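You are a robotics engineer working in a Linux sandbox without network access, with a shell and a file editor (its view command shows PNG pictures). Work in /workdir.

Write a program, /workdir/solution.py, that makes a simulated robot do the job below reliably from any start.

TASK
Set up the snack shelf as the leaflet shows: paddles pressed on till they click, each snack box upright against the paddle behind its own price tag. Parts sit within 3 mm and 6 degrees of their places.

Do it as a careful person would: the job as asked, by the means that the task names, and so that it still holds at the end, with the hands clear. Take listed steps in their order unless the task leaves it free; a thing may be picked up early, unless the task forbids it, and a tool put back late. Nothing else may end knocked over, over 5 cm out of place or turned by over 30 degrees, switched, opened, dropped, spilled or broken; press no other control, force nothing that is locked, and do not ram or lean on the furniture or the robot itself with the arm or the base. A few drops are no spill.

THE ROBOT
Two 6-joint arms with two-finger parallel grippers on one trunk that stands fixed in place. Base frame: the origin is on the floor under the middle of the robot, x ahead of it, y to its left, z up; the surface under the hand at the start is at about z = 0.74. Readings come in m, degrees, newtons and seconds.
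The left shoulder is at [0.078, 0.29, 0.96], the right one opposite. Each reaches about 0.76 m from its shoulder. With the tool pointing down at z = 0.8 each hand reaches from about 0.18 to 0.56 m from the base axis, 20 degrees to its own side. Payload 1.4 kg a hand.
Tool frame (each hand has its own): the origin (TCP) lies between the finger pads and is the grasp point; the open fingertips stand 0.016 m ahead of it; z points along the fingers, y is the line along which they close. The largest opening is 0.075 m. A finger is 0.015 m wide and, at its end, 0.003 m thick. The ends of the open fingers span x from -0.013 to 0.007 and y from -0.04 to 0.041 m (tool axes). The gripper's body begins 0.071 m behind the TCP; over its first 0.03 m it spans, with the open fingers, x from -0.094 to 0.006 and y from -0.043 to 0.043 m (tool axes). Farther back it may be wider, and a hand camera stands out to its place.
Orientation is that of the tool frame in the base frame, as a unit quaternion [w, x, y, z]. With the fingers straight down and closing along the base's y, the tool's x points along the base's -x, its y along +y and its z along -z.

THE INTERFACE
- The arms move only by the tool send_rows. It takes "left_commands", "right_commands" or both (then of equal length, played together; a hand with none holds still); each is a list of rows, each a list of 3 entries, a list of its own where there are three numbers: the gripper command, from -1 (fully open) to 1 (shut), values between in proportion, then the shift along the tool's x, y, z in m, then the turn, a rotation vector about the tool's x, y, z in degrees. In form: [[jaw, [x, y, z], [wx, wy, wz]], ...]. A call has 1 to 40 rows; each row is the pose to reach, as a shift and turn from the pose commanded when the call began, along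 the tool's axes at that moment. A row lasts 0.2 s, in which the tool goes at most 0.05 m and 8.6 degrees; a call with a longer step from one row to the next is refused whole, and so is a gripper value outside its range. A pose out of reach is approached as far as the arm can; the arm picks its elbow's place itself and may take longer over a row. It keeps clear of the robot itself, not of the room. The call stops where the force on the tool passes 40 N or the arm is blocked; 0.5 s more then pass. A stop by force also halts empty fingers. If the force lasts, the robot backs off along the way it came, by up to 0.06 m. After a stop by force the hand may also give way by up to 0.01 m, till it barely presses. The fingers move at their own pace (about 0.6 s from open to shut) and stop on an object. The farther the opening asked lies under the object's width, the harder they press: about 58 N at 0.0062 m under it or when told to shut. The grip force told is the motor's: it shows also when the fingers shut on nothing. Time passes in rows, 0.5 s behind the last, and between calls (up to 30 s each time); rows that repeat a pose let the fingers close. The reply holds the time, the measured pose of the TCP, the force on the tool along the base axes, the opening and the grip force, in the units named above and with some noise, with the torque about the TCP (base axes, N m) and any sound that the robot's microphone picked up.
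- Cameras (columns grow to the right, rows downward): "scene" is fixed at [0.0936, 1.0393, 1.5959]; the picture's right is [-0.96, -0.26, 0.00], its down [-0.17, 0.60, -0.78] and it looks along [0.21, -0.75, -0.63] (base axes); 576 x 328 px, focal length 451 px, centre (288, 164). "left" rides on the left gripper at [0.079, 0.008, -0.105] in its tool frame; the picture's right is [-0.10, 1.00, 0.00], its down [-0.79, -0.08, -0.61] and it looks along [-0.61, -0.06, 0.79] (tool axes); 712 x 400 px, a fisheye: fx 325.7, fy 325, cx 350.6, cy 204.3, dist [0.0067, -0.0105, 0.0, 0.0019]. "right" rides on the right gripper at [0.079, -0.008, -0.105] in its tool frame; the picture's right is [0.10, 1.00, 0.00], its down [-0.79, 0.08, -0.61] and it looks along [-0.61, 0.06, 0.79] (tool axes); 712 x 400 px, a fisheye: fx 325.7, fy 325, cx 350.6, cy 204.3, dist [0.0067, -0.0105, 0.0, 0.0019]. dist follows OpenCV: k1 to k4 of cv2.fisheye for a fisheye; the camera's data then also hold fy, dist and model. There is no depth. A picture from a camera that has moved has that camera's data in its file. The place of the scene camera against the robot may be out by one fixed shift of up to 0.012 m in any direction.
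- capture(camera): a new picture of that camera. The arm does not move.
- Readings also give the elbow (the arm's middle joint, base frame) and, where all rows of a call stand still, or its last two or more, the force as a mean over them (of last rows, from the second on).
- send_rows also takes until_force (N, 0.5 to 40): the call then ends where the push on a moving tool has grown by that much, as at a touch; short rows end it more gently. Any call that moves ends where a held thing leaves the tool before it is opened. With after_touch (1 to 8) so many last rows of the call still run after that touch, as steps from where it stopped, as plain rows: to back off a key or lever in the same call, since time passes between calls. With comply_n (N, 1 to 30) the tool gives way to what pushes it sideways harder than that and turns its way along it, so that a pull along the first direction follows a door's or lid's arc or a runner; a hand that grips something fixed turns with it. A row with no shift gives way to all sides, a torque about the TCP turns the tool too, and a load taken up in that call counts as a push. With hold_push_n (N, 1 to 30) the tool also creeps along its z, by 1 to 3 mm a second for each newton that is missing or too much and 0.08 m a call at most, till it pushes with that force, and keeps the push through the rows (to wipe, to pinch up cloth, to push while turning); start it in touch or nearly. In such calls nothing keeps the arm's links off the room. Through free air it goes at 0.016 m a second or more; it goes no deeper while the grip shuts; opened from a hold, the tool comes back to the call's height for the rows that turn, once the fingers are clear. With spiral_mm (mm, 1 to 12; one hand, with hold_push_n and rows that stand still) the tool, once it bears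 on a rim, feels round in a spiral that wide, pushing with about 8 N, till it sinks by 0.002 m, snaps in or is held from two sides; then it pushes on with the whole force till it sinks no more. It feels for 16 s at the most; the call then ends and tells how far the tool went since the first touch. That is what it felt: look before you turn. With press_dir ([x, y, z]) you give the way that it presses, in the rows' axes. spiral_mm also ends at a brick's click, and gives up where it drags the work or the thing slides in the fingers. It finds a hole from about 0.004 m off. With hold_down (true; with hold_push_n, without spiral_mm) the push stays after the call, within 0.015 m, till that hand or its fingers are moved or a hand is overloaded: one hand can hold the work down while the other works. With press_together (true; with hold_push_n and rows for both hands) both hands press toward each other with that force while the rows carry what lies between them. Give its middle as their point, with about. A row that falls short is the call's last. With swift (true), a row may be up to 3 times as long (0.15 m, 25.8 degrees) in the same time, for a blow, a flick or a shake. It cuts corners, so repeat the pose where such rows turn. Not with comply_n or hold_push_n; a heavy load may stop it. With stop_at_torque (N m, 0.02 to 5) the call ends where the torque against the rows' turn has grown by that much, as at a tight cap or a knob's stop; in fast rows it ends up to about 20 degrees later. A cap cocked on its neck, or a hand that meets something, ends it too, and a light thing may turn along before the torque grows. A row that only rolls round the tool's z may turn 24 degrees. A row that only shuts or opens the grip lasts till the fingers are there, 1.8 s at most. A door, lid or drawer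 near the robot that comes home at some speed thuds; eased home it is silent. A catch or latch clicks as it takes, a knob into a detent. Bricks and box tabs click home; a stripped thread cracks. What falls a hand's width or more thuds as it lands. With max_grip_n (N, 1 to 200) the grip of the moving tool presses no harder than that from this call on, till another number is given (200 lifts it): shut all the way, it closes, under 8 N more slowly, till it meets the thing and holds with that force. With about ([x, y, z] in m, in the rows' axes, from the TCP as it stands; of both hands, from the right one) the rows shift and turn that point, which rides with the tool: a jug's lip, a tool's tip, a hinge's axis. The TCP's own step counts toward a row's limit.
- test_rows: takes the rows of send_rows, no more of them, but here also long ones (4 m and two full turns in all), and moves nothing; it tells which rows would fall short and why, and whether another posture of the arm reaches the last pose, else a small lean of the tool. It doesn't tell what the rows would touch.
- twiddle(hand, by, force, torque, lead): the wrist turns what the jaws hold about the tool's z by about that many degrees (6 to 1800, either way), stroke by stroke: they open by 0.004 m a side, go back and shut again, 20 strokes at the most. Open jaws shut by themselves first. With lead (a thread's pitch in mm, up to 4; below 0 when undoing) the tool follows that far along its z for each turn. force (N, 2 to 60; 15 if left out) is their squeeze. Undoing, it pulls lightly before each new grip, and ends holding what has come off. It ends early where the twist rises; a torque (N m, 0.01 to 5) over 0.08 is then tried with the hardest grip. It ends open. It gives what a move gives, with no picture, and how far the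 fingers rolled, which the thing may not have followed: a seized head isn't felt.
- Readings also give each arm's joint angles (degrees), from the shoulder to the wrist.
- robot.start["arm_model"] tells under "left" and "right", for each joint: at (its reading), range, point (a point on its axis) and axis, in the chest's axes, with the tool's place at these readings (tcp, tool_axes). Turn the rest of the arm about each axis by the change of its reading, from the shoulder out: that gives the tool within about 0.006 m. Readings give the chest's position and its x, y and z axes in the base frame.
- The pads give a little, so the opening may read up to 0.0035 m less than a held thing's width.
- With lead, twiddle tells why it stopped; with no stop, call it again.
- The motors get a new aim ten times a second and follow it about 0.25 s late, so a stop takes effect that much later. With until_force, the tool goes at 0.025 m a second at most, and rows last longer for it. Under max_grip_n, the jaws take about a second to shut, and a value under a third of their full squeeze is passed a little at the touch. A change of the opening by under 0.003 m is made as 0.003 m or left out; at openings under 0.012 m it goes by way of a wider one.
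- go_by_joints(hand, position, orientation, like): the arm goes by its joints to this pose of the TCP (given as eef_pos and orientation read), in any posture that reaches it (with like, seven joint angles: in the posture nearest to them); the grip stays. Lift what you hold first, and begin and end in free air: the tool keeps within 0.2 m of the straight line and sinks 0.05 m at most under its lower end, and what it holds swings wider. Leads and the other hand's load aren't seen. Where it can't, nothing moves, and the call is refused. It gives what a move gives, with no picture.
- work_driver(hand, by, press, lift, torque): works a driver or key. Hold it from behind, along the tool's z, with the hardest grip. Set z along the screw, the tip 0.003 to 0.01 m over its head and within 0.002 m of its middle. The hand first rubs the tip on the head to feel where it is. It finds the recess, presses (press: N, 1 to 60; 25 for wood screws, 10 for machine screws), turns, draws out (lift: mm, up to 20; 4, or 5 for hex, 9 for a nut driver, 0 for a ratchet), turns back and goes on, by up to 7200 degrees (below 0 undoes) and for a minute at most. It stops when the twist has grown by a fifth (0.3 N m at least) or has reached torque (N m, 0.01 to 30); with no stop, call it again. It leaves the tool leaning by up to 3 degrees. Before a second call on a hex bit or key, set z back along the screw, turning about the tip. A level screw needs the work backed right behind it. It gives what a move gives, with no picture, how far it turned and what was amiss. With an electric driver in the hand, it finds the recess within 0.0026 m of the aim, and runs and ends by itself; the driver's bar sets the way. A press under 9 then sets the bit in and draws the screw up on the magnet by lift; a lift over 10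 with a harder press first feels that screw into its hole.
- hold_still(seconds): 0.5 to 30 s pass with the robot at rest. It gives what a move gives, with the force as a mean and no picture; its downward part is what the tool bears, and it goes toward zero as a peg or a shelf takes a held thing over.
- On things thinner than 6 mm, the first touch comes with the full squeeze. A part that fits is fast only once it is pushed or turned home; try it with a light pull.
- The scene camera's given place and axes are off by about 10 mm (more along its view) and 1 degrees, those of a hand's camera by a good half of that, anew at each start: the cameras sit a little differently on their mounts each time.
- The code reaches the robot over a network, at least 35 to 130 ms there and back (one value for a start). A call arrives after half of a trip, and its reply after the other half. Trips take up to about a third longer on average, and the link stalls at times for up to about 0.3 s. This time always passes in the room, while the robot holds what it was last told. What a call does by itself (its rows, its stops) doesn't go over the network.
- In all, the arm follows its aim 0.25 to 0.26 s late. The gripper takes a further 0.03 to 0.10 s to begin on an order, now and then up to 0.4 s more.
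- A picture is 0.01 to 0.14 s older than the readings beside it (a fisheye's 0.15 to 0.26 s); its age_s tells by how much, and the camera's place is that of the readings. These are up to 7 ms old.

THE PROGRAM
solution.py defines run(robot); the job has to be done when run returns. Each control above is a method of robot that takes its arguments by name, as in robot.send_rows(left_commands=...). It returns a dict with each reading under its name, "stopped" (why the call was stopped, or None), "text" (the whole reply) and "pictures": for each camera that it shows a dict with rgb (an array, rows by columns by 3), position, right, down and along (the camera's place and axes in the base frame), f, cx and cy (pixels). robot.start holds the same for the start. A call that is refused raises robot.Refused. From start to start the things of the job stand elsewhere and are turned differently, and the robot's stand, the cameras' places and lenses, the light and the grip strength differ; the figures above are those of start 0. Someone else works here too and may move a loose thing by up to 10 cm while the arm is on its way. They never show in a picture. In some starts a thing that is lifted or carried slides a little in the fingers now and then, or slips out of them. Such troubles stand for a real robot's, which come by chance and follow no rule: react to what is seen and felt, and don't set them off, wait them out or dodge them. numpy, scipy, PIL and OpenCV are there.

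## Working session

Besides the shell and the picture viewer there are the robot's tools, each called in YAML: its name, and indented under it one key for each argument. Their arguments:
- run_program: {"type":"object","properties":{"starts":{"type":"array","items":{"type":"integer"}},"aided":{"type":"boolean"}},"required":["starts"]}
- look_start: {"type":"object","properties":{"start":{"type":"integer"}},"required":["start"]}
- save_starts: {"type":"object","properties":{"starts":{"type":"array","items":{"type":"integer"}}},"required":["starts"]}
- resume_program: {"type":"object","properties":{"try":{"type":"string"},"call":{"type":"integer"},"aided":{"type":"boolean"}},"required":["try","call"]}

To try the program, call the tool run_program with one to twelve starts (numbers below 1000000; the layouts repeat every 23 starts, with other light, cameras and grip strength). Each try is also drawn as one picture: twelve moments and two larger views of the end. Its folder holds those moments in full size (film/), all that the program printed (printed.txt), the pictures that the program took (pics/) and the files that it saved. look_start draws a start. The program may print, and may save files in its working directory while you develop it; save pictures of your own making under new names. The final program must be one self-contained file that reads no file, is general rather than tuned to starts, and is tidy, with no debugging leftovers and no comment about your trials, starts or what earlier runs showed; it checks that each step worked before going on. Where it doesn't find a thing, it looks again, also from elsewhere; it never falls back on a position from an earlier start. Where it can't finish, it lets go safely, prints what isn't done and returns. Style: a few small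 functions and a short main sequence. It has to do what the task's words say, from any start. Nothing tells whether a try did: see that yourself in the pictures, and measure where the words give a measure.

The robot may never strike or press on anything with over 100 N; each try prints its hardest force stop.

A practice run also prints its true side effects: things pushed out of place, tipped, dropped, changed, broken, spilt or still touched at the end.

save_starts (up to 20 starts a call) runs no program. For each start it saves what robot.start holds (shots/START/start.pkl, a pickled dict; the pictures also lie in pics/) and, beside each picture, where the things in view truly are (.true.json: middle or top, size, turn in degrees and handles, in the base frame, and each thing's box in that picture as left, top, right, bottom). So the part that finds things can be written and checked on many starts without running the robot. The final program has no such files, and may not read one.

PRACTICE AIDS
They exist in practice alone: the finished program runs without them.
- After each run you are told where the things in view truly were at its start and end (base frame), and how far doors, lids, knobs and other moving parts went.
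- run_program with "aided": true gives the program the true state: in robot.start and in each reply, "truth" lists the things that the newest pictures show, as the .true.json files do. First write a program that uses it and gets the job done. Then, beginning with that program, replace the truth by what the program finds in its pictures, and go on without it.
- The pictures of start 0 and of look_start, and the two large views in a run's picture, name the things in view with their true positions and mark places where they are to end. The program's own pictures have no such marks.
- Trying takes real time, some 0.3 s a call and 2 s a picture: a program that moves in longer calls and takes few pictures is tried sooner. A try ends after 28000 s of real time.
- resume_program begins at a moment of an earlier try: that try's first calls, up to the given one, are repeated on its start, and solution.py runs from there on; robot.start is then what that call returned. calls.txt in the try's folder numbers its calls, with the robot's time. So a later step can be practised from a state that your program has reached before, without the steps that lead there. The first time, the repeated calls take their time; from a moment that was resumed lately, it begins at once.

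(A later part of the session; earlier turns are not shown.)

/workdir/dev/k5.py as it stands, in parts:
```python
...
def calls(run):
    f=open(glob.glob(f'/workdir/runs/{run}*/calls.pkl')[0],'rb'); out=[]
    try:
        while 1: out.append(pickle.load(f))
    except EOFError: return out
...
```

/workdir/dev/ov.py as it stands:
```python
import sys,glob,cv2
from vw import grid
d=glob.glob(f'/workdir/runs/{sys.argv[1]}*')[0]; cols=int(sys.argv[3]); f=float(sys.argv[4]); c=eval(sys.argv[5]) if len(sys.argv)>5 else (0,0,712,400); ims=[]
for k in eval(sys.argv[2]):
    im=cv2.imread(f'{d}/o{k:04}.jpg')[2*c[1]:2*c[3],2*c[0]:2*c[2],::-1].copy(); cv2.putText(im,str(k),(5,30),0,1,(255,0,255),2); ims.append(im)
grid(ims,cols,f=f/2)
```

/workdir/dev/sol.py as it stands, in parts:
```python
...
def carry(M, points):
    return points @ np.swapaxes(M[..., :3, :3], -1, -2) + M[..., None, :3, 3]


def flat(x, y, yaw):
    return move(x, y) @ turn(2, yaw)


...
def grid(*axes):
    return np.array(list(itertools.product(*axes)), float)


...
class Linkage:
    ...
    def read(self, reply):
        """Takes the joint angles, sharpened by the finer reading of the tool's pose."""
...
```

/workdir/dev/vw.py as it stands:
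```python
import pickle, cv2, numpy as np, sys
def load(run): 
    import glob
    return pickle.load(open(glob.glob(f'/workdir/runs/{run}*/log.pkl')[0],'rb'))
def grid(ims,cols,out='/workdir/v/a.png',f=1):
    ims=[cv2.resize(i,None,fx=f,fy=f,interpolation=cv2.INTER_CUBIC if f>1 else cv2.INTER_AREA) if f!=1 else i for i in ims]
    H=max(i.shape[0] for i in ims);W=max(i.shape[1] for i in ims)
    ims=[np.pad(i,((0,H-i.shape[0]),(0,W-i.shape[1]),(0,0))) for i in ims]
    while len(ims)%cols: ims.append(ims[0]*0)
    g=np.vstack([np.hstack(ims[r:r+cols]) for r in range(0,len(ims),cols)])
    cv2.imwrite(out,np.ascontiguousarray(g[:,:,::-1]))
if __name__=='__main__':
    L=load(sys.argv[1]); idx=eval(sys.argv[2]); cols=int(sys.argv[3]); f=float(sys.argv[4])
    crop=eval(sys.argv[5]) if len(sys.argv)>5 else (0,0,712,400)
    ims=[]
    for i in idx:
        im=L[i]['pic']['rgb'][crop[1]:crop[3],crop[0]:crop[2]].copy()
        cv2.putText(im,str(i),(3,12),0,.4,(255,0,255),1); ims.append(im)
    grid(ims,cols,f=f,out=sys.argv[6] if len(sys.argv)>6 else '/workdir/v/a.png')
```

```bash
cd /workdir; cat > /tmp/t.py <<'E'
from k5 import *
C=calls('030_start1')
for c in C[::-1]:
    if c[2].get('truth'):
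        for t in c[2]['truth'][:30]: print({k:v for k,v in t.items() if k not in('box','boxes')})
        break
E
dev/py /tmp/t.py 2>&1 | cut -c1-260 | head -20; cat dev/k5.py
```

```text
{'name': 'spare snack shelf', 'centre': [0.495, -0.061, 0.775], 'size': [0.274, 0.188, 0.07], 'yaw': -84.0, 'tilt': 0, 'foot_top_z': [0.74, 0.81]}
{'name': 'lane divider', 'centre': [0.496, -0.016, 0.783], 'size': [0.003, 0.168, 0.062], 'yaw': -84.0, 'tilt': 0, 'foot_top_z': [0.752, 0.814]}
{'name': 'lane divider', 'centre': [0.505, -0.106, 0.783], 'size': [0.003, 0.168, 0.062], 'yaw': -84.0, 'tilt': 0, 'foot_top_z': [0.752, 0.814]}
{'name': 'pusher track', 'centre': [0.509, -0.15, 0.767], 'size': [0.042, 0.16, 0.03], 'yaw': -85.0, 'tilt': 0, 'foot_top_z': [0.752, 0.782]}
{'name': 'yellow price tag', 'centre': [0.399, 0.019, 0.775], 'size': [0.05, 0.004, 0.034], 'yaw': -84.0, 'tilt': 0, 'foot_top_z': [0.758, 0.792]}
{'name': 'yellow oat bites box', 'centre': [0.521, 0.031, 0.813], 'size': [0.066, 0.036, 0.095], 'yaw': -84.0, 'tilt': 0, 'foot_top_z': [0.766, 0.861]}
{'name': 'pusher track', 'centre': [0.5, -0.061, 0.767], 'size': [0.042, 0.16, 0.03], 'yaw': -85.0, 'tilt': 0, 'foot_top_z': [0.752, 0.782]}
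{'name': 'red price tag', 'centre': [0.409, -0.071, 0.775], 'size': [0.05, 0.004, 0.034], 'yaw': -85.0, 'tilt': 0, 'foot_top_z': [0.758, 0.792]}
{'name': 'red raisins box', 'centre': [0.529, -0.058, 0.813], 'size': [0.066, 0.036, 0.095], 'yaw': -85.0, 'tilt': 0, 'foot_top_z': [0.766, 0.861]}
{'name': 'pusher track', 'centre': [0.492, 0.029, 0.767], 'size': [0.042, 0.16, 0.03], 'yaw': -85.0, 'tilt': 0, 'foot_top_z': [0.752, 0.782]}
{'name': 'green price tag', 'centre': [0.417, -0.16, 0.775], 'size': [0.05, 0.004, 0.034], 'yaw': -85.0, 'tilt': 0, 'foot_top_z': [0.758, 0.792]}
{'name': 'green apple chips box', 'centre': [0.538, -0.145, 0.813], 'size': [0.066, 0.036, 0.095], 'yaw': -85.0, 'tilt': 0, 'foot_top_z': [0.766, 0.861]}
{'name': 'pusher paddle', 'centre': [0.57, -0.145, 0.804], 'size': [0.054, 0.026, 0.075], 'yaw': -85.0, 'tilt': 0, 'foot_top_z': [0.766, 0.841]}
{'name': 'pusher paddle', 'centre': [0.561, -0.055, 0.804], 'size': [0.054, 0.026, 0.075], 'yaw': -85.0, 'tilt': 0, 'foot_top_z': [0.766, 0.841]}
{'name': 'pusher paddle', 'centre': [0.552, 0.034, 0.804], 'size': [0.054, 0.026, 0.075], 'yaw': -84.0, 'tilt': 0, 'foot_top_z': [0.766, 0.841]}
{'name': 'divider rack', 'centre': [0.456, -0.278, 0.75], 'size': [0.12, 0.07, 0.02], 'yaw': -3.0, 'tilt': 0, 'foot_top_z': [0.74, 0.76]}
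from off import *
import sys
def calls(run):
    f=open(glob.glob(f'/workdir/runs/{run}*/calls.pkl')[0],'rb'); out=[]
    try:
        while 1: out.append(pickle.load(f))
    except EOFError: return out
import glob
if __name__=='__main__':
    class R: start=None; Refused=Exception
    job,=recall('/workdir/runs/021_start1/c0207.pkl',R()); arm=job.arms[1]; M=forward(-1,arm.aim)
    np.set_printoptions(precision=2,linewidth=200)
    for n,name,r,k in calls('023'):
        if name!='send_rows': continue
        rows=k['right_commands']; A=[backward(-1,M@pose_of(np.r_[np.array(x[1])*1000,x[2]])) for x in rows]; M=forward(-1,A[-1]); q0=arm.q; arm.read(r)
        print(n,len(rows),'dq',arm.q-q0,'lead',A[-1]-arm.q)
    print(arm.q, arm.slack)
```

```bash
cd /workdir; ./lg 030_start1 354 362 "CHECKP|moved"; dev/py ov.py 030_start1 "[314,356,358,362]" 2 0.55
```

```text
[354] fit paddle 0.00 n0 s0.0
[354] fit track 0.87 n67 s0.1
[354] fit shelf 0.99 n53 s0.4
[354] fit green box 0.90 n125 s0.4
[354] true green box [-1 -6 0 -1 0] slip 3.4
[356] fit paddle 0.00 n0 s0.0
[356] fit track 0.84 n68 s0.8
[356] fit shelf 0.98 n60 s0.8
[356] fit green box 0.92 n125 s0.5
[356] true green box [-1 -6 0 -1 0] slip 3.4
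[357] sunk 0 [-0.6 0.8 0.1 0.3 -0. -0.7] 0.23
[358] fit paddle 0.00 n0 s0.0
[358] fit track 0.83 n62 s1.0
[358] fit shelf 0.98 n62 s0.5
[358] fit green box 0.94 n125 s0.3
[358] true green box [ 0 -6 0 0 0] slip 3.4
[358] seen [ 0.1 0.7 0.3 0.2 -0.1 -0.7] [1.1 0.4]
[362] fit shelf 0.95 n43 s0.6
[362] fit paddle 0.00 n0 s0.0
[362] fit green box 0.92 n109 s0.9
[362] true green box [ 0 -5 0 0 0]
[362] released [ 0. 1.7 -0. -0. -0. -0.6]
[362] PLAN red box 7.1 left 66 to [551. 62.3 25.8][ WARN:0@0.016] global loadsave.cpp:275 findDecoder imread_('/workdir/runs/030_start13/o0356.jpg'): can't open/read file: check file path/integrity
Traceback (most recent call last):
  File "/workdir/dev/ov.py", line 5, in <module>
    im=cv2.imread(f'{d}/o{k:04}.jpg')[2*c[1]:2*c[3],2*c[0]:2*c[2],::-1].copy(); cv2.putText(im,str(k),(5,30),0,1,(255,0,255),2); ims.append(im)
       ~~~~~~~~~~~~~~~~~~~~~~~~~~~~~~^^^^^^^^^^^^^^^^^^^^^^^^^^^^^^^^^^
TypeError: 'NoneType' object is not subscriptable
```

View /workdir/v/a.png

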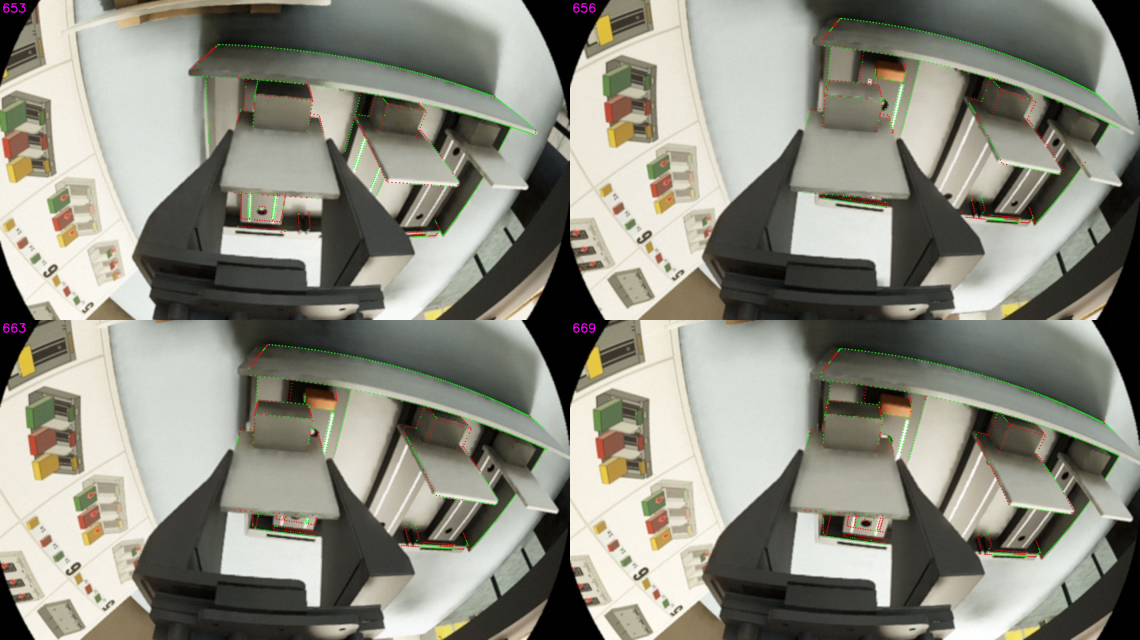

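```bash
cd /workdir; cat dev/ov.py; sed -i "s#glob.glob(f'/workdir/runs/{run}\*/calls.pkl')\[0\]#sorted(glob.glob(f'/workdir/runs/{run}*/calls.pkl'),key=len)[0]#" dev/k5.py; sed -i -E "s#glob\.glob\(([^)]*)\)\[0\]#sorted(glob.glob(\1),key=len)[0]#" dev/ov.py; dev/py ov.py 030_start1 "[314,356,358,362]" 2 0.45
```

```text
import sys,glob,cv2
from vw import grid
d=glob.glob(f'/workdir/runs/{sys.argv[1]}*')[0]; cols=int(sys.argv[3]); f=float(sys.argv[4]); c=eval(sys.argv[5]) if len(sys.argv)>5 else (0,0,712,400); ims=[]
for k in eval(sys.argv[2]):
    im=cv2.imread(f'{d}/o{k:04}.jpg')[2*c[1]:2*c[3],2*c[0]:2*c[2],::-1].copy(); cv2.putText(im,str(k),(5,30),0,1,(255,0,255),2); ims.append(im)
grid(ims,cols,f=f/2)
```

View /workdir/v/a.png

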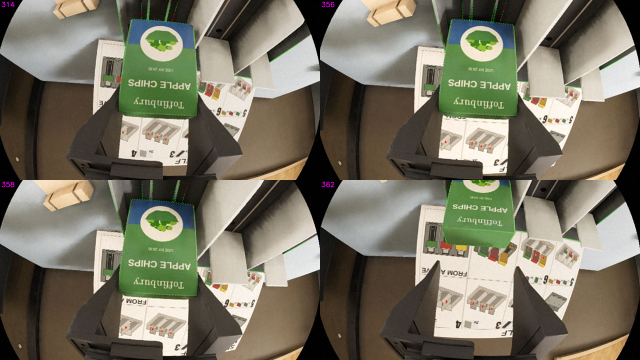

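```bash
cd /workdir; cat > dev/ev.py <<'E'
"""final places in the shelf's frame, from the truth logged in aided runs"""
from k5 import *
def score(T):
    S=[t for t in T if t['name']=='spare snack shelf'][0]; out=[]
    want=lambda t:{'pusher track':(LANES,5,27.5),'lane divider':(GUIDES,5,43.5),'pusher paddle':(LANES,66.3,63.5)}.get(t['name']) or \
      ([LANES[['yellow','red','green'].index(t['name'].split()[0])]],*((-87,35) if 'tag' in t['name'] else (35.3,73.5)))
    P=[t for t in T if t['name'].split()[0] in('pusher','lane','yellow','red','green')]
    best=None
    for dx,dy,da in grid([-.4,0,.4],[-.4,0,.4],[-.4,-.2,0,.2,.4]):
        M=inv(flat(S['centre'][0]*1000+dx,S['centre'][1]*1000+dy,S['yaw']+da)); E=[]
        for t in P:
            p=carry(M,np.array([t['centre']])*1000-[0,0,740])[0]; xs,y,z=want(t); x=min(xs,key=lambda x:abs(x-p[0])); E.append([*(p-[x,y,z]),(t['yaw']-S['yaw']+90)%180-90,t['tilt']])
        E=np.array(E); c=sum(min(norm(e[:2]),2)**2 for e,t in zip(E,P) if 'box' not in t['name'])
        if best is None or c<best[0]: best=c,E
    for t,e in zip(P,best[1]):
        if 'box' in t['name'] or norm(e[:3])>1.9 or abs(e[3:]).max()>2: out.append(f"{t['name'].split()[0][:3]}{t['name'].split()[-1][:3]}({e[0]:.1f} {e[1]:.1f} {e[2]:.1f} {e[3]:.0f} {e[4]:.0f})")
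    return len(P),' '.join(out)
if __name__=='__main__':
  for d in sorted(glob.glob(f'/workdir/runs/{sys.argv[1]}*')):
    T=[]
    for c in calls(d.split('/')[-1])[-12:]:
        t=c[2].get('truth') or []
        if any(x['name']=='spare snack shelf' for x in t): T=t
    print(d.split('/')[-1],*score(T))
E
dev/py ev.py 030; for r in 0 6 13; do echo $r; grep -E "box" runs/030_start$r/log.txt | grep -c PLAN; awk '/PLAN.*box/{f=1} f' runs/030_start$r/log.txt | grep -E "seen|released|PLAN" | cut -c1-90 | sed 's/  */ /g' | head -24; done
```

```text
030_start0 14 yelbox(2.6 0.3 -0.5 1 0) redbox(0.6 -0.3 -0.5 0 0) grebox(-0.4 -0.9 -0.5 0 0)
030_start1 14 yelbox(1.1 0.3 -0.5 0 0) redbox(0.1 0.1 -0.5 0 0) grebox(0.0 -5.2 -0.5 -1 0)
030_start13 14 yelbox(0.7 -0.1 -0.5 0 0) redbox(0.1 -1.1 -0.5 -1 0) grebox(-2.5 -1.0 -0.5 -1 0)
030_start6 14 yelbox(0.1 -0.3 -0.5 0 0) redbox(-1.8 -2.1 -0.5 -1 0) grebox(-0.5 -0.2 -0.5 -1 0)
0
7
[517] PLAN red box 6.1 left 66 to [477.2 2. 26.3]
[526] PLAN red box 5.2 left False to [477.1 2. 26.3]
[535] seen [ 0.9 -2.1 0.2 0.3 -0.3 0.1] [2.3 0.4]
[543] seen [ 3.2 -2.2 0.3 0.2 -0.4 0.1] [3.9 0.6]
[550] seen [-0.6 -2.2 0.3 0.2 -0.2 -0.2] [2.4 0.5]
[557] seen [ 2.2 -2.1 0.4 0.2 -0.5 -0.5] [3.3 0.7]
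[558] PLAN red box 12.9 left False to [477. 1.2 26.2]
[564] seen [ 0.7 -2.2 0.6 -0.2 -0.3 0. ] [2.3 0.8]
[571] seen [ 0.8 -2. 1.7 0.1 -0. 0.1] [2.2 1.7]
[578] seen [ 0.1 -1.9 1.7 0.1 0. 0.3] [2.2 1.7]
[585] seen [-0.1 -1.6 1.9 0.2 -0.2 -0.4] [1.9 2. ]
[589] released [ 1.3 -1.5 0. 0. 0. -0.9]
[589] PLAN green box 6.0 right 66 to [478.2 -90.3 26.3]
[598] PLAN green box 5.2 right False to [478. -90.4 26.3]
[607] seen [ 0.8 -1.4 -0.6 -0.2 -0. -0.4] [ 1.9 -0.5]
[611] released [ 1.1 0.7 -0. -0. 0. -0.5]
[611] PLAN yellow box 6.0 left 66 to [477.9 89.9 26.2]
[620] PLAN yellow box 5.2 left False to [478.2 90.5 26.1]
[627] seen [-0.3 -1.2 -0.4 0.1 -0. 0.6] [ 1.6 -0.3]
[631] released [ 1.7 -1.2 0. 0. 0. 1.2]
6
14
[291] PLAN red box 7.3 left 66 to [544.5 3.3 25.7]
[300] PLAN red box 6.0 left False to [544.5 3.4 25.7]
[308] seen [ 0.2 2.6 1.1 -0.4 1.2 0.7] [3. 1.9]
[315] seen [-2.1 2.8 1. -0.2 0.4 0.2] [3.6 1.3]
[322] seen [-2.7 2. 1. -0. 0.5 0. ] [3.4 1.2]
[329] seen [-0.2 2. 0.8 0. 0.3 -0.4] [2.3 1. ]
[330] PLAN red box 14.6 left False to [541.4 3.8 25.7]
[337] seen [-1.1 3.9 0.9 0. 0.2 -0.1] [4.1 1. ]
[347] seen [-1.1 3.7 0.9 -0.4 0.1 0.2] [4. 1.1]
[348] PLAN red box 22.7 left False to [540.9 3.3 25.7]
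[355] seen [-2.2 2.9 1.8 0.6 0.1 0.4] [3.9 2.1]
[362] seen [-1. 3.8 1.2 0.6 0.1 0.4] [4.1 1.4]
[369] seen [-2.3 5.1 0.2 0.9 0.8 -0.8] [6.1 0.9]
[377] seen [-2.1 3.2 0.8 0.5 0.1 0. ] [3.8 0.9]
[378] PLAN red box 30.8 left False to [539.5 2.2 25.7]
[386] seen [-2. 4. 0.8 0.6 0.1 0.5] [4.9 1. ]
[393] seen [-1.9 4.1 0.7 0.2 0.3 0.4] [4.8 0.9]
[400] seen [-0.9 3.3 0.6 0.2 -0. 0.4] [3.7 0.7]
[408] seen [-2.6 2.9 1. 0.4 0.4 0.2] [4. 1.3]
[409] PLAN red box 37.4 left False to [320. 0. 0.]
[415] seen [-3.3 3.4 2.4 0.8 -0.1 0.6] [5.1 2.7]
[419] released [-3.8 2.3 0.1 0. -0.1 0.1]
[419] PLAN red box 8.0 right 66 to [542.8 2.4 24.9]
[428] PLAN red box 6.5 right False to [543.6 2.2 24.7]
13
8
[765] PLAN red box 8.8 left 66 to [528.6 -53.4 25.5]
[778] PLAN red box 6.9 left False to [529. -53.8 25.5]
[787] seen [-0.1 -0.4 1. 0. -0.2 -0.1] [0.5 1.1]
[791] released [-0.8 -2.5 0.9 -0.3 0. -1. ]
[791] PLAN red box 6.6 right 66 to [528.8 -53.9 25.4]
[800] PLAN red box 5.7 right False to [529. -53.8 25.4]
[806] seen [ 0.4 2. 0.8 0.1 0.2 -0.2] [2.1 0.9]
[814] seen [ 1.8 1.3 0.7 0.1 0.1 -0.2] [2.3 0.9]
[821] seen [0.6 3.3 0.9 0. 0.3 0.4] [3.6 1.1]
[828] seen [ 0.1 1.2 1. 0.2 0.3 -0.7] [1.5 1.2]
[832] released [-1.1 -1. 0. 0. 0. -1. ]
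[832] PLAN yellow box 6.7 left 66 to [518.8 35.8 25.5]
[841] PLAN yellow box 5.8 left False to [518.8 35.8 25.5]
[848] seen [ 1. -1.8 1.5 -0.3 -0.2 0.2] [2.2 1.7]
[855] seen [ 1.2 -0.6 1.8 -0.1 -0.5 0.1] [1.4 2.1]
[859] released [ 1.3 -1.2 0.1 -0. 0. 0.7]
[859] PLAN green box 6.3 right 66 to [ 539.7 -145.8 25.3]
[868] PLAN green box 5.4 right False to [ 539.4 -145.8 25.4]
[876] seen [ 1.4 -1.9 0.1 0.2 0.2 -0.3] [2.5 0.3]
[884] seen [ 0.9 0.1 0.9 0.3 0.6 -0.5] [1.1 1.4]
```

```bash
cd /workdir; ./lg 030_start13 216 270 "CHECKP|moved|fit (track|paddle)" | cut -c1-110 | head -70; grep -E "seen" runs/030_start13/log.txt | awk '{n=substr($1,2)+0; if(n>270&&n<704) print}' | sed 's/  */ /g' | cut -c1-70 | awk 'NR%3==0'
```

```text
[216] fit shelf 0.81 n161 s1.0
[216] released [ 0. 0.5 0.1 -0.2 -0.1 0. ]
[216] STEP DONE 0 73.99
[216] PLAN divider 5.9 right 3 to [493. -13.8 12.4]
[218] fit shelf 0.93 n378 s1.3
[218] fit divider 1.00 n80 s1.1
[218] fit divider 1.00 n79 s1.3
[220] fit divider 1.00 n52 s1.0
[220] fit green tag 0.87 n35 s0.5
[220] fit divider 0.98 n84 s1.1
[220] hover miss [-0.4 -0.8 0.6 0.1 0.2 0.2]
[222] grip [-2. -0.4 -0.7 -0.2 -0.1 -0.1] 2.1 55.9
[224] fit divider 0.99 n61 s0.8
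[224] fit green tag 0.74 n35 s0.5
[224] fit divider 1.00 n61 s0.6
[224] PLAN divider 5.6 right False to [492.9 -13.3 12.4]
[226] fit shelf 0.85 n136 s1.0
[226] fit divider 0.97 n59 s0.6
[228] fit shelf 0.88 n129 s2.2
[228] fit divider 1.00 n60 s0.4
[229] above [-1.8 -0.9 2.5 -0.3 -0.1 -0.5]
[230] above [-0.4 0.6 -0.7 0.4 -0.1 -0. ]
[231] sunk 0 [ 0.3 1.7 30.4 0.3 0.1 -0.2] -3.11
[232] sunk 0 [ 0.1 -0.4 16.6 0.1 0.2 -0.6] -0.3
[233] sunk 0 [ 0. -0.8 15.7 -0.3 0.1 -0.5] 16.17
[235] sunk 1 [-0. -1.4 4.2 -0.6 1. -0.3] 5.1
[236] fit shelf 0.85 n151 s0.8
[236] fit divider 1.00 n60 s1.1
[236] seen [ 0.1 -0.7 4.7 -0.5 1.1 -0.1] [0.7 5.4]
[239] fit shelf 0.86 n130 s0.9
[239] fit divider 1.00 n60 s0.3
[241] fit shelf 0.95 n129 s1.3
[241] fit divider 1.00 n61 s0.2
[242] sunk 0 [ 1.5 -1.4 42.8 -0.9 0. -0. ] 10.08
[244] sunk 1 [ 1.1 -1. 43.3 -1. 0.2 0.8] 10.66
[245] fit shelf 0.92 n129 s0.9
[245] fit divider 1.00 n61 s0.3
[245] seen [ 0.9 -1.5 43.5 -1.2 0.2 0.8] [ 2.9 45.2]
[248] fit shelf 0.88 n134 s0.9
[248] fit divider 1.00 n60 s0.1
[250] fit shelf 0.91 n129 s1.0
[250] fit divider 1.00 n60 s0.1
[251] sunk 0 [ 0.4 1.9 30.9 0.1 0.2 -0.2] -2.99
[252] sunk 0 [-0.1 -0.7 17.3 -0.3 0.3 -0.5] 0.72
[253] sunk 0 [ 0.1 -0.1 16.8 -0.2 0.3 -0.5] 17.15
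[255] sunk 1 [ 1.8 0. 15.6 -0.1 -0.1 -0.2] 15.77
[256] fit shelf 0.94 n140 s1.0
[256] fit divider 1.00 n60 s1.1
[256] seen [ 0.9 -0.2 16.3 0.2 -0.2 -0.2] [ 1.3 16.6]
[259] fit shelf 0.84 n134 s1.0
[259] fit divider 1.00 n60 s0.2
[261] fit shelf 0.93 n129 s1.2
[261] fit divider 1.00 n59 s0.2
[262] sunk 0 [-1.1 0.2 31.6 -0.1 0.1 -0.6] -2.32
[263] sunk 0 [-0.4 -1.1 17. -0.3 0.3 -0.6] 0.47
[264] sunk 0 [-0.5 -1. 16.4 -0.5 0.1 -0.7] 17.14
[266] sunk 1 [ 1.7 0.8 11.8 0.3 -0.3 -0.2] 12.29
[267] fit shelf 0.88 n144 s0.8
[267] WIDE divider 0.73 1.0 19.52 0.97 [-0.2 3.6 1. 3.5 0.1 -0.1]
[267] fit divider 1.00 n61 s1.0
[267] seen [ 0.8 4.3 13.3 3.9 -0.1 -0.3] [ 4.4 19. ]
[268] PLAN divider 12.9 right False to [493.4 -13.2 12.1]
[270] fit shelf 0.87 n132 s0.9
[270] fit divider 1.00 n59 s1.1
[301] seen [ 0. -0.4 14. 0.3 0.7 -0.1] [ 0.6 14.5]
[333] seen [-0.1 1. 5.9 -0. 1.3 -0.3] [1.1 6. ]
[366] seen [-0. 1.3 6.3 -0.3 1.2 -0.3] [1.3 6.7]
[402] seen [-1.4 2.7 21.2 1.5 1. 0.7] [ 3.6 23.5]
[437] seen [-0.8 2.6 22.1 1.3 0.6 0.4] [ 2.8 24.1]
[473] seen [ 0.3 2.2 17.7 0.7 0.6 -0.1] [ 2.1 18.7]
[507] seen [-0.5 1.3 4.9 0.2 0.9 -0.3] [1.6 5.2]
[558] seen [-1. -0. 21.2 -0.1 -0.2 0.5] [ 1.9 21.3]
[594] seen [ 0.6 0.4 12.8 1. -0.2 -0.2] [ 0.9 14.3]
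[626] seen [ 0.2 3. 13.4 4.6 0. 0.3] [ 3.4 20.1]
[655] seen [ 0.6 1.2 17.2 0.7 0.1 -0.1] [ 1.2 18.3]
[691] seen [ 0.5 4.4 13.1 4.3 0.5 -0.2] [ 4.6 19.5]
```

```bash
cd /workdir; dev/py ov.py 030_start13 "[226,228,234,508]" 2 0.9
```

```text
[ WARN:0@0.021] global loadsave.cpp:275 findDecoder imread_('/workdir/runs/030_start13/o0234.jpg'): can't open/read file: check file path/integrity
Traceback (most recent call last):
  File "/workdir/dev/ov.py", line 5, in <module>
    im=cv2.imread(f'{d}/o{k:04}.jpg')[2*c[1]:2*c[3],2*c[0]:2*c[2],::-1].copy(); cv2.putText(im,str(k),(5,30),0,1,(255,0,255),2); ims.append(im)
       ~~~~~~~~~~~~~~~~~~~~~~~~~~~~~~^^^^^^^^^^^^^^^^^^^^^^^^^^^^^^^^^^
TypeError: 'NoneType' object is not subscriptable
```

```bash
cd /workdir; dev/py ov.py 030_start13 "[228,236,256,267]" 2 0.9;  ./lg 030_start13 230 236 "CHECKP|fit"; awk '{n=substr($1,2)+0; if(n>=224&&n<=268) print}' runs/030_start13/log.txt | grep "true div"
```

```text
[230] moved [-1.2 2.8 -4.1 4.5 -2.6 -0.1] [ 1. 1. 1. -1. 1. 1.] 55.98 [0.9, -0.5, 2.7]
[230] above [-0.4 0.6 -0.7 0.4 -0.1 -0. ]
[231] moved [ 1.5 -1. -0.4 -0.5 -0. 2.7] [ 1. 1. 1. -1. 1. 1.] 56.33 [1.3, -0.3, 2.3]
[231] sunk 0 [ 0.3 1.7 30.4 0.3 0.1 -0.2] -3.11
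[232] moved [ 2.9 -3.2 -1. 11.6 0.2 7. ] [-1. 1. 1. -1. 1. 1.] 57.98 [-1.4, -0.7, 5.5]
[232] sunk 0 [ 0.1 -0.4 16.6 0.1 0.2 -0.6] -0.3
[233] moved [ 2.2 -17.5 -13.7 28.5 1.7 5.1] [-1. 1. 1. -1. 1. -1.] 60.41 [-0.8, 0.7, 10.6]
[233] sunk 0 [ 0. -0.8 15.7 -0.3 0.1 -0.5] 16.17
[235] moved [ 5.9 -6.5 -8.2 13.7 11.1 3.8] [ 1. 1. 1. -1. 1. -1.] 60.41 [3.9, 3.2, 8.7]
[235] sunk 1 [-0. -1.4 4.2 -0.6 1. -0.3] 5.1
[236] seen [ 0.1 -0.7 4.7 -0.5 1.1 -0.1] [0.7 5.4]
[224]     true divider [-4 -3  0  0 -1] slip 2.0
[226]     true divider [ 1 -2 -4 -1  1] slip 2.1
[228]     true divider [ 1 -3 -3  0  2] slip 2.3
[236]     true divider [ 1 -3 -3 -1  1] slip 2.3
[239]     true divider [ 1 -2 -3 -1  2] slip 2.6
[241]     true divider [ 2 -3 -3 -1  2] slip 2.8
[245]     true divider [ 1 -3 -4 -1  0] slip 3.0
[248]     true divider [ 0 -2 -4 -1  2] slip 3.2
[250]     true divider [ 1 -3 -4  0  1] slip 3.3
[256]     true divider [ 1 -4 -3  0  2] slip 3.0
[259]     true divider [ 0 -3 -5 -1  3] slip 3.0
[261]     true divider [ 0 -3 -4  0  3] slip 3.1
[267]     true divider [ 1 -3 -4  0  1] slip 3.7
```

View /workdir/v/a.png

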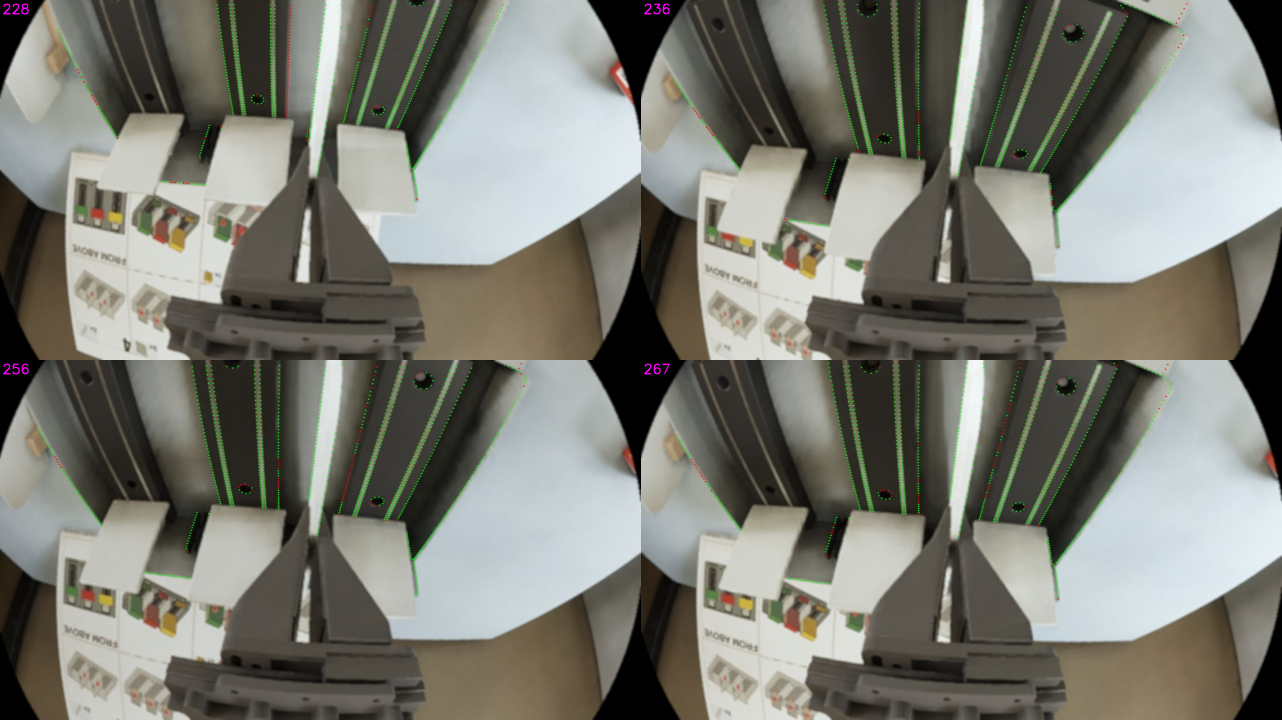

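```bash
cd /workdir; cat > /tmp/t.py <<'E'
from k5 import *
import re
def show(run,name,lo,hi):
  C=calls(run); L=open(f'/workdir/runs/{run}/log.txt').read()
  seen={int(m[1]):m[2] for m in re.finditer(r'\[(\d+)\] +seen (.*)',L)}
  S=None
  for n,_,r,k in C:
    for t in r.get('truth') or []:
        if t['name']=='spare snack shelf': S=t
    if n in seen and lo<=n<=hi:
        M=inv(flat(S['centre'][0]*1000,S['centre'][1]*1000,S['yaw']))
        for t in r['truth']:
            p=carry(M,np.array([t['centre']])*1000-[0,0,740])[0]
            if name in t['name'] and abs(p[0])<140 and (p[2]>44.5 or n in(507,) ): print(n,p,t['yaw']-S['yaw'],t['tilt'],np.array(t['foot_top_z'])*1000-752.5,re.sub(' +',' ',seen[n]))
show('030_start13','lane div',224,704)
E
dev/py /tmp/t.py | awk 'NR<=14 || NR>30'
```

```text
236 [-45.6   5.8  45. ] 0.0 2 [-0.5 65.5] [ 0.1 -0.7 4.7 -0.5 1.1 -0.1] [0.7 5.4]
245 [-46.5   6.9  83. ] 1.0 1 [ 37.5 103.5] [ 0.9 -1.5 43.5 -1.2 0.2 0.8] [ 2.9 45.2]
256 [-45.6   5.8  56. ] 0.0 3 [ 7.5 79.5] [ 0.9 -0.2 16.3 0.2 -0.2 -0.2] [ 1.3 16.6]
267 [-45.9   3.8  52. ] 0.0 6 [-0.5 79.5] [ 0.8 4.3 13.3 3.9 -0.1 -0.3] [ 4.4 19. ]
279 [-45.7   4.8  54. ] 0.0 5 [ 3.5 79.5] [ 0.4 0.2 15.4 0.8 0.1 -0. ] [ 0.4 16.5]
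290 [-45.7   4.8  52. ] 0.0 6 [-0.5 79.5] [ 0.2 -0.6 13.4 0.2 0.6 -0.1] [ 0.8 13.7]
301 [-45.7   4.8  52. ] 0.0 6 [-0.5 79.5] [ 0. -0.4 14. 0.3 0.7 -0.1] [ 0.6 14.5]
311 [-43.7   5.6  58. ] 1.0 5 [ 6.5 84.5] [-1.3 0.6 20.1 1. 0.2 0.5] [ 2.1 21.6]
322 [-45.7   4.8  52. ] 0.0 6 [-0.5 79.5] [ 0.3 4.5 13.2 4.6 -0. -0.1] [ 4.7 20. ]
333 [-45.6   5.8  45. ] 0.0 2 [-0.5 65.5] [-0.1 1. 5.9 -0. 1.3 -0.3] [1.1 6. ]
355 [-45.6   5.8  45. ] 0.0 2 [-0.5 65.5] [ 0. 1.1 6.1 -0.2 0.8 -0.3] [1.2 6.5]
366 [-45.6   5.8  45. ] 0.0 2 [-0.5 64.5] [-0. 1.3 6.3 -0.3 1.2 -0.3] [1.3 6.7]
388 [-45.6   5.8  45. ] 0.0 2 [-0.5 65.5] [-0.2 1.9 6.6 0.1 1.5 -0.3] [1.9 6.8]
402 [-44.6   5.7  59. ] 1.0 4 [ 9.5 83.5] [-1.4 2.7 21.2 1.5 1. 0.7] [ 3.6 23.5]
615 [-42.8   4.5  58. ] 1.0 5 [ 7.5 84.5] [-0.9 0.1 20.1 0.5 0.3 0.7] [ 2. 20.9]
626 [-44.8   4.7  52. ] 0.0 6 [-0.5 79.5] [ 0.2 3. 13.4 4.6 0. 0.3] [ 3.4 20.1]
637 [-44.8   4.7  54. ] 0.0 5 [ 4.5 79.5] [ 0.6 0.9 15.8 0.8 0. -0.1] [ 1. 17.]
643 [-44.    2.6  82. ] 0.0 3 [ 33.5 105.5] [-0.4 3.4 44.1 0.5 -0. 0.2] [ 3.2 44.8]
655 [-44.8   4.7  56. ] 0.0 4 [ 6.5 79.5] [ 0.6 1.2 17.2 0.7 0.1 -0.1] [ 1.2 18.3]
668 [-44.8   4.7  55. ] 0.0 4 [ 5.5 79.5] [ 0.5 1.4 16.7 1. 0.3 -0. ] [ 1.3 18.1]
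680 [-44.8   4.7  55. ] 0.0 4 [ 5.5 79.5] [ 0.4 1.6 16.6 0.9 0.3 -0. ] [ 1.5 18. ]
691 [-44.8   4.7  53. ] 0.0 6 [ 0.5 79.5] [ 0.5 4.4 13.1 4.3 0.5 -0.2] [ 4.6 19.5]
```

```bash
cd /workdir; ./lg 030_start0 44 100 "CHECKP|fit |STOCK|ERR|moved" | cut -c1-170 | head -48; grep -m2 -o "out of reach.*" runs/030_start0/log.txt; grep -m1 "text" runs/030_start0/log.txt
```

```text
[44] PLAN track 6.8 left 42 to [447.6 -90.2 12.7]
[47] WIDE track 0.2 0.74 145.95 5.55 [ 44.1 -24.6 0.1 0. -0.4 0.3]
[48] text left hand out of reach, approached as far as the arm can: row 3 (row 3: the arm would meet the robot's body; short by 0.007 m and 0.0 degrees)
[50] hover miss [ -8.7 7.1 -12.5 0. -0.9 0.7]
[51] text left hand out of reach, approached as far as the arm can: row 4 (row 4: the arm would meet the robot's body; short by 0.017 m and 3.0 degrees)
[53] hover miss [ -6.1 8.5 -14. -2.8 -2.1 1. ]
[54] text left hand out of reach, approached as far as the arm can: row 1 (row 1: the arm would meet the robot's body; short by 0.003 m and 1.0 degrees)
[56] hover miss [ -6.1 8.3 -14. -2.7 -2.1 0.9]
[57] text left hand out of reach, approached as far as the arm can: row 1 (row 1: the arm would meet the robot's body; short by 0.004 m and 1.0 degrees)
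[59] hover miss [ -6. 8.2 -14. -2.7 -2.1 0.9]
[60] text left hand out of reach, approached as far as the arm can: row 1 (row 1: the arm would meet the robot's body; short by 0.01 m and 1.0 degrees)
[61] grip [ 19.4 -10.5 42.3 2.7 2.1 -0.9] 60.0 0.0
[63] PLAN track 11.2 left 42 to [447.5 -90. 12.7]
[65] WIDE track 0.74 0.96 73.24 5.38 [ -0. -24.5 -0.2 0.2 0.1 0. ]
[67] hover miss [-0.4 -0.2 2.3 -0.8 -1.3 0.3]
[69] grip [ 1.4 5.1 -4.2 -0.2 1.5 0.5] 41.5 58.3
[71] PLAN track 8.6 left False to [447.4 -90. 12.7]
[72] text stopped in row 5 (left hand): the held thing left the tool; the commanded pose is now the measured one
[74] MISSING track
[74] LOOK AGAIN [199.4 135. ]
[89] PLAN track 8.3 left 42 to [447.4 -90. 12.7]
[94] hover miss [ 1.7 -1.7 0.4 0.3 -0.2 -0.3]
[96] hover miss [ 1. -0.6 1.6 0. -0. -0.1]
[97] text left hand out of reach, approached as far as the arm can: row 1 (row 1: the arm would meet the robot's body; short by 0.003 m and 0.0 degrees)
[98] grip [15.8 1.1 19.8 -0.2 -0.1 0. ] 59.8 0.1
[100] PLAN track 8.6 left 42 to [447.7 -90. 12.6]
out of reach, approached as far as the arm can: row 3 (row 3: the arm would meet the robot's body; short by 0.007 m and 0.0 degrees)
out of reach, approached as far as the arm can: row 4 (row 4: the arm would meet the robot's body; short by 0.017 m and 3.0 degrees)
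[48]       text left hand out of reach, approached as far as the arm can: row 3 (row 3: the arm would meet the robot's body; short by 0.007 m and 0.0 degrees)
```

```bash
cd /workdir; ./lg 030_start0 139 228 "CHECKP|fit |STOCK|ERR|true" | cut -c1-130 | head -75
```

```text
[139] released [ 1.4 -1.1 0. 0. 0. 0.2]
[139] PLAN track 5.2 right 42 to [447.1 -0.1 12.5]
[140] moved [ 5.4 -6.8 -1.5 1.7 5.8 1.3] [-1. -1. 1. 1. 0. -1.] 107.23 [6.1, 1.0, 2.2]
[141] moved [-12.6 -2.5 -2.5 4.3 -12. 11.5] [ 1. 1. 1. -1. -1. 1.] 107.98 [-0.4, -2.5, 2.2]
[143] moved [ -9.4 -2.8 -12.1 7.6 -9.8 -3.9] [ 1. 1. 1. -1. 1. 1.] 110.17 [1.1, -0.1, 2.1]
[144] hover miss [-5. -5.9 -4.8 -0.2 -1.2 0.4]
[145] moved [ -7.8 0.2 -12.5 7. -6.1 0.6] [ 1. 1. 1. -1. 1. 1.] 110.23 [0.0, -1.0, 2.8]
[146] hover miss [-4. -5.7 -3.6 -0.1 -0.8 0.8]
[147] moved [ -7.9 -0.9 -13.4 6.8 -8.3 -4. ] [ 1. 1. 1. -1. 1. 1.] 110.33 [0.3, -0.4, 4.5]
[148] hover miss [-5.2 -5.5 -4.3 -0.2 -1.1 0.4]
[149] moved [ -7.1 -2. -13.1 9.4 -9.2 -1.8] [ 1. 1. 1. -1. 1. 1.] 110.36 [0.9, -0.7, 3.6]
[150] hover miss [-4.9 -4.6 -5. -0.3 -1. 0.5]
[151] moved [-6.5 -2.7 -7.6 3.3 -6.8 0.9] [ 1. 1. 1. -1. 1. 1.] 112.03 [0.4, -0.8, 3.3]
[152] grip [ 3.7 3.8 3.5 0.3 1. -0.7] 41.3 58.1
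[153] moved [ -2.5 0.7 -15. 8.5 0.8 2.2] [ 1. -1. -1. 1. 1. 1.] 109.98 [-0.6, -0.2, -6.0]
[154] PLAN track 5.0 right False to [447.2 -0. 12.4]
[155] moved [-10.3 11. -30.1 17.1 -10.3 3.7] [-1. 1. 1. -1. 1. 1.] 61.37 [0.4, 0.3, 2.9]
[157] moved [-10. 10.8 -29.9 14.7 -11. -3.4] [-1. 1. -1. -1. 1. -1.] 61.66 [-11.6, -7.2, -0.8]
[157] above [-0.1 8.3 4.4 -0.3 1.1 -0.5]
[158] moved [ -8.4 13.1 -36. 13.6 -8.1 -3.4] [-1. 1. -1. -1. 1. -1.] 61.66 [-12.3, -9.0, -0.2]
[158] above [-2.3 10.5 5.1 0.2 1.1 -0.4]
[159] moved [ -7.9 11.8 -33.1 14.5 -7.1 0.2] [-1. 1. -1. -1. 1. -1.] 61.66 [-11.7, -9.3, -0.9]
[159] above [-1.6 9.2 4.9 0.1 1. -0.7]
[160] moved [ -5.9 12. -37.1 26.2 -13.1 1.2] [ 1. 1. 1. -1. 1. 1.] 57.66 [1.6, 0.6, 2.7]
[162] moved [ -6.3 11.5 -26.2 15.6 -8.8 3.6] [ 1. 1. 1. -1. 1. 1.] 57.74 [3.2, 0.1, 2.4]
[162] above [-0.6 4.5 1.9 -0.6 0.7 -0.9]
[163] moved [ -4.9 11.1 -31.7 19.8 -10.6 2.5] [ 1. 1. 1. -1. 1. 1.] 57.75 [1.8, -0.8, 2.1]
[163] above [-2.6 4.4 4.6 -0.6 0.9 -0.6]
[164] moved [ -7.9 12.1 -31.9 23.5 -10.8 0.4] [ 1. 1. 1. -1. 1. 1.] 57.75 [-1.9, -3.3, 2.3]
[164] above [ 0.7 4.5 3.9 -0.9 0.7 -0.7]
[165] moved [ -5.3 1.3 -34.2 27.4 -7.3 5.8] [ 1. 1. 1. -1. 1. 1.] 59.18 [-3.4, -4.5, 6.3]
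[165] sunk 0 [-0.7 4.2 8.6 -0.5 0.5 -1. ] 9.48
[167] moved [ -7.2 1.4 -33.4 27.9 -10. -5.3] [ 1. 1. 1. -1. -1. -1.] 59.18 [-2.0, -4.0, 5.7]
[167] sunk 1 [ 0.9 4. 8.1 -0.8 0.5 -0.1] 9.37
[168] seen [ 2.6 4.8 8.7 -0.6 0.2 -0.2] [5.7 9.5]
[169] moved [ -1.1 8.6 -34. 21.8 -18.3 -2.1] [ 1. -1. -1. 1. -1. -1.] 52.75 [-5.3, -4.7, -4.3]
[170] moved [ -8.5 19.6 -34. 17.9 -12.1 0.4] [ 1. -1. 1. -1. 1. 1.] 61.63 [12.3, 9.3, -1.3]
[172] moved [ -7.3 10.8 -31.4 21.6 -13.1 1.7] [ 1. 1. 1. -1. 1. 1.] 56.61 [0.6, -1.4, 3.1]
[174] moved [ -7.5 16.9 -32.4 24.9 -10.3 2.7] [ 1. 1. 1. -1. 1. 1.] 56.45 [-5.8, -5.8, 1.5]
[174] above [ 1.6 2.6 0.1 -1.3 0.3 -0.9]
[175] moved [ -5.3 11. -24.3 15.9 -8.1 2. ] [ 1. 1. 1. -1. 1. 1.] 56.45 [0.2, -1.4, 1.0]
[175] above [-0.3 3.2 1.4 -0.7 0.5 -0.6]
[176] moved [ -6.6 10.4 -30. 20.1 -9.6 1.3] [ 1. 1. 1. -1. 1. 1.] 56.45 [0.7, -0.7, 2.5]
[176] above [-0.5 4.7 4.4 -0.6 0.8 -0.7]
[177] moved [ -5.5 5.4 -41.8 31.5 -9.2 4.3] [ 1. 1. 1. -1. 1. 1.] 57.91 [6.1, 4.9, 7.0]
[177] sunk 0 [-1.8 4.7 8.5 -0.7 0.6 -1. ] 9.62
[179] moved [ -8.3 5.9 -42.1 34.4 -8.2 -5.6] [ 1. 1. 1. -1. -1. -1.] 57.91 [7.9, 3.8, 7.4]
[179] sunk 1 [ 1.6 5.2 8.1 -0.9 0.2 -0.3] 9.37
[180] seen [ 3.1 4.7 8.3 -1. 0. -0.4] [6. 9.7]
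[181] moved [ -1.8 6.3 -33. 23.6 -18.9 -4.7] [ 1. -1. -1. 1. -1. -1.] 50.51 [-5.1, -3.4, -2.8]
[182] moved [ -7. 21.3 -32.4 17.7 -9.7 0.1] [ 1. -1. 1. -1. 1. 1.] 60.67 [11.9, 8.7, -1.9]
[184] moved [ -6. 10.8 -32.5 19.7 -8.9 2.9] [ 1. 1. 1. -1. 1. 1.] 55.47 [1.1, -0.7, 2.6]
[186] moved [ -5.9 13.6 -36.5 21.8 -10.1 3. ] [ 1. 1. 1. -1. 1. 1.] 55.33 [-0.5, -0.9, 2.6]
[186] above [-2.1 5.6 4.6 -0.5 0.9 -0.8]
[187] moved [ -7.5 13.3 -31. 20.5 -11.5 2.2] [ 1. 1. 1. -1. 1. 1.] 55.33 [-2.0, -3.1, 1.9]
[187] above [-0. 4.3 2.5 -0.9 0.8 -0.9]
[188] moved [ -6.8 13.8 -28. 17.1 -8.9 1.9] [ 1. 1. 1. -1. 1. 1.] 55.33 [-0.3, -1.3, 2.2]
[188] above [ 0.4 4.2 0.7 -0.7 0.6 -0.8]
[189] moved [ -5.9 2.3 -35.7 24.1 -9.1 5.6] [ 1. 1. 1. -1. 1. 1.] 56.8 [6.6, 2.9, 9.0]
[189] sunk 0 [-1.3 5. 8.5 -0.3 0.9 -0.6] 9.21
[191] moved [ -8.6 4.5 -39.8 32.8 -11. -7.9] [ 1. 1. 1. -1. -1. -1.] 56.8 [2.2, 0.5, 5.1]
[191] sunk 1 [ 2.2 3.9 8.4 -1. 0.5 0.5] 9.86
[192] WIDE track 0.78 0.86 28.01 1.5 [ 0.1 0.4 0.3 0.9 -0. -0.2]
[192] seen [ 3.5 4.1 8.6 0. 0.2 -0. ] [5.4 8.7]
[193] moved [ -1.2 6. -40.6 25.8 -22.9 -2.7] [ 1. -1. -1. 1. -1. -1.] 49.45 [-6.2, -5.7, -3.2]
[194] moved [ -9.5 20.4 -35.7 19.2 -12. 0.9] [ 1. -1. 1. -1. 1. 1.] 57.25 [12.9, 9.4, -1.4]
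[196] moved [ -6.9 20. -26. 17.7 -11.1 4.1] [ 1. 1. 1. -1. 1. 1.] 53.29 [5.3, 3.3, 2.6]
[198] moved [ -5.2 18.9 -27.4 13.7 -8.1 4.1] [ 1. 1. 1. -1. 1. 1.] 53.22 [3.7, 0.7, 1.4]
[198] above [-0.3 3.1 -3.8 -0.9 0.4 -0.9]
[199] moved [ -5.9 18.1 -27.5 16.3 -9.8 2.9] [ 1. 1. 1. -1. 1. 1.] 53.22 [-0.7, -1.5, 0.7]
[199] above [ 0.4 2.3 -3.1 -1.1 0.4 -0.8]
[200] moved [ -8. 16.7 -36.8 23.1 -10.1 3.1] [ 1. 1. 1. -1. 1. 1.] 53.22 [-1.8, -2.8, 1.2]
[200] above [ 0.3 5.3 2.2 -0.8 0.7 -1. ]
[201] seen [-0.4 3.8 16.3 -0.8 0.7 -0.9] [ 4.5 17.7]
[202] moved [ -1. -3.4 -60.4 36.8 -8.1 0.7] [ 1. -1. -1. 1. 1. 1.] 46.95 [-8.4, -7.3, -0.8]
```

```bash
cd /workdir; for f in runs/0*/log.txt; do awk -v f=$f '/PLAN/{p=$0} /left the tool/{print f, $1, p} /MISSING/&&!/STOCK/{print f,$0}' $f; done | cut -c1-150; ls runs | tr '\n' ' ' | cut -c1-1500
```

```text
runs/021_start0/log.txt [221] MISSING paddle
runs/021_start0/log.txt [245] MISSING paddle
runs/021_start1/log.txt [3426] MISSING divider
runs/021_start1/log.txt [3810] MISSING shelf
runs/021_start1/log.txt [3964] MISSING shelf
runs/024_start1/log.txt [357] MISSING divider
runs/029_start11/log.txt [339] MISSING track
runs/029_start3/log.txt [512] MISSING shelf
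runs/030_start0/log.txt [72] [71] PLAN track 8.6 left False to [447.4 -90.   12.7]
runs/030_start0/log.txt [74] MISSING track
002_start1 004_start0 005_start0 006_start0 006_start16 007_start0 008_start0 008_start3 009_start0 009_start2 009_start4 009_start5 009_start7 009_start9 010_start0 010_start1 010_start10 010_start11 010_start12 010_start13 010_start2 010_start3 010_start6 010_start7 010_start8 010_start9 011_start1 012_start1 013_start1 014_start1 015_start1 016_start1 017_start1 018_start1 019_start1 020_start1 021_start0 021_start1 022_start1 023_start1 024_start1 025_start1 026_start0 027_start1 028_start13 028_start2 028_start5 029_start1 029_start11 029_start3 029_start7 030_start0 030_start1 030_start13 030_start6 
```

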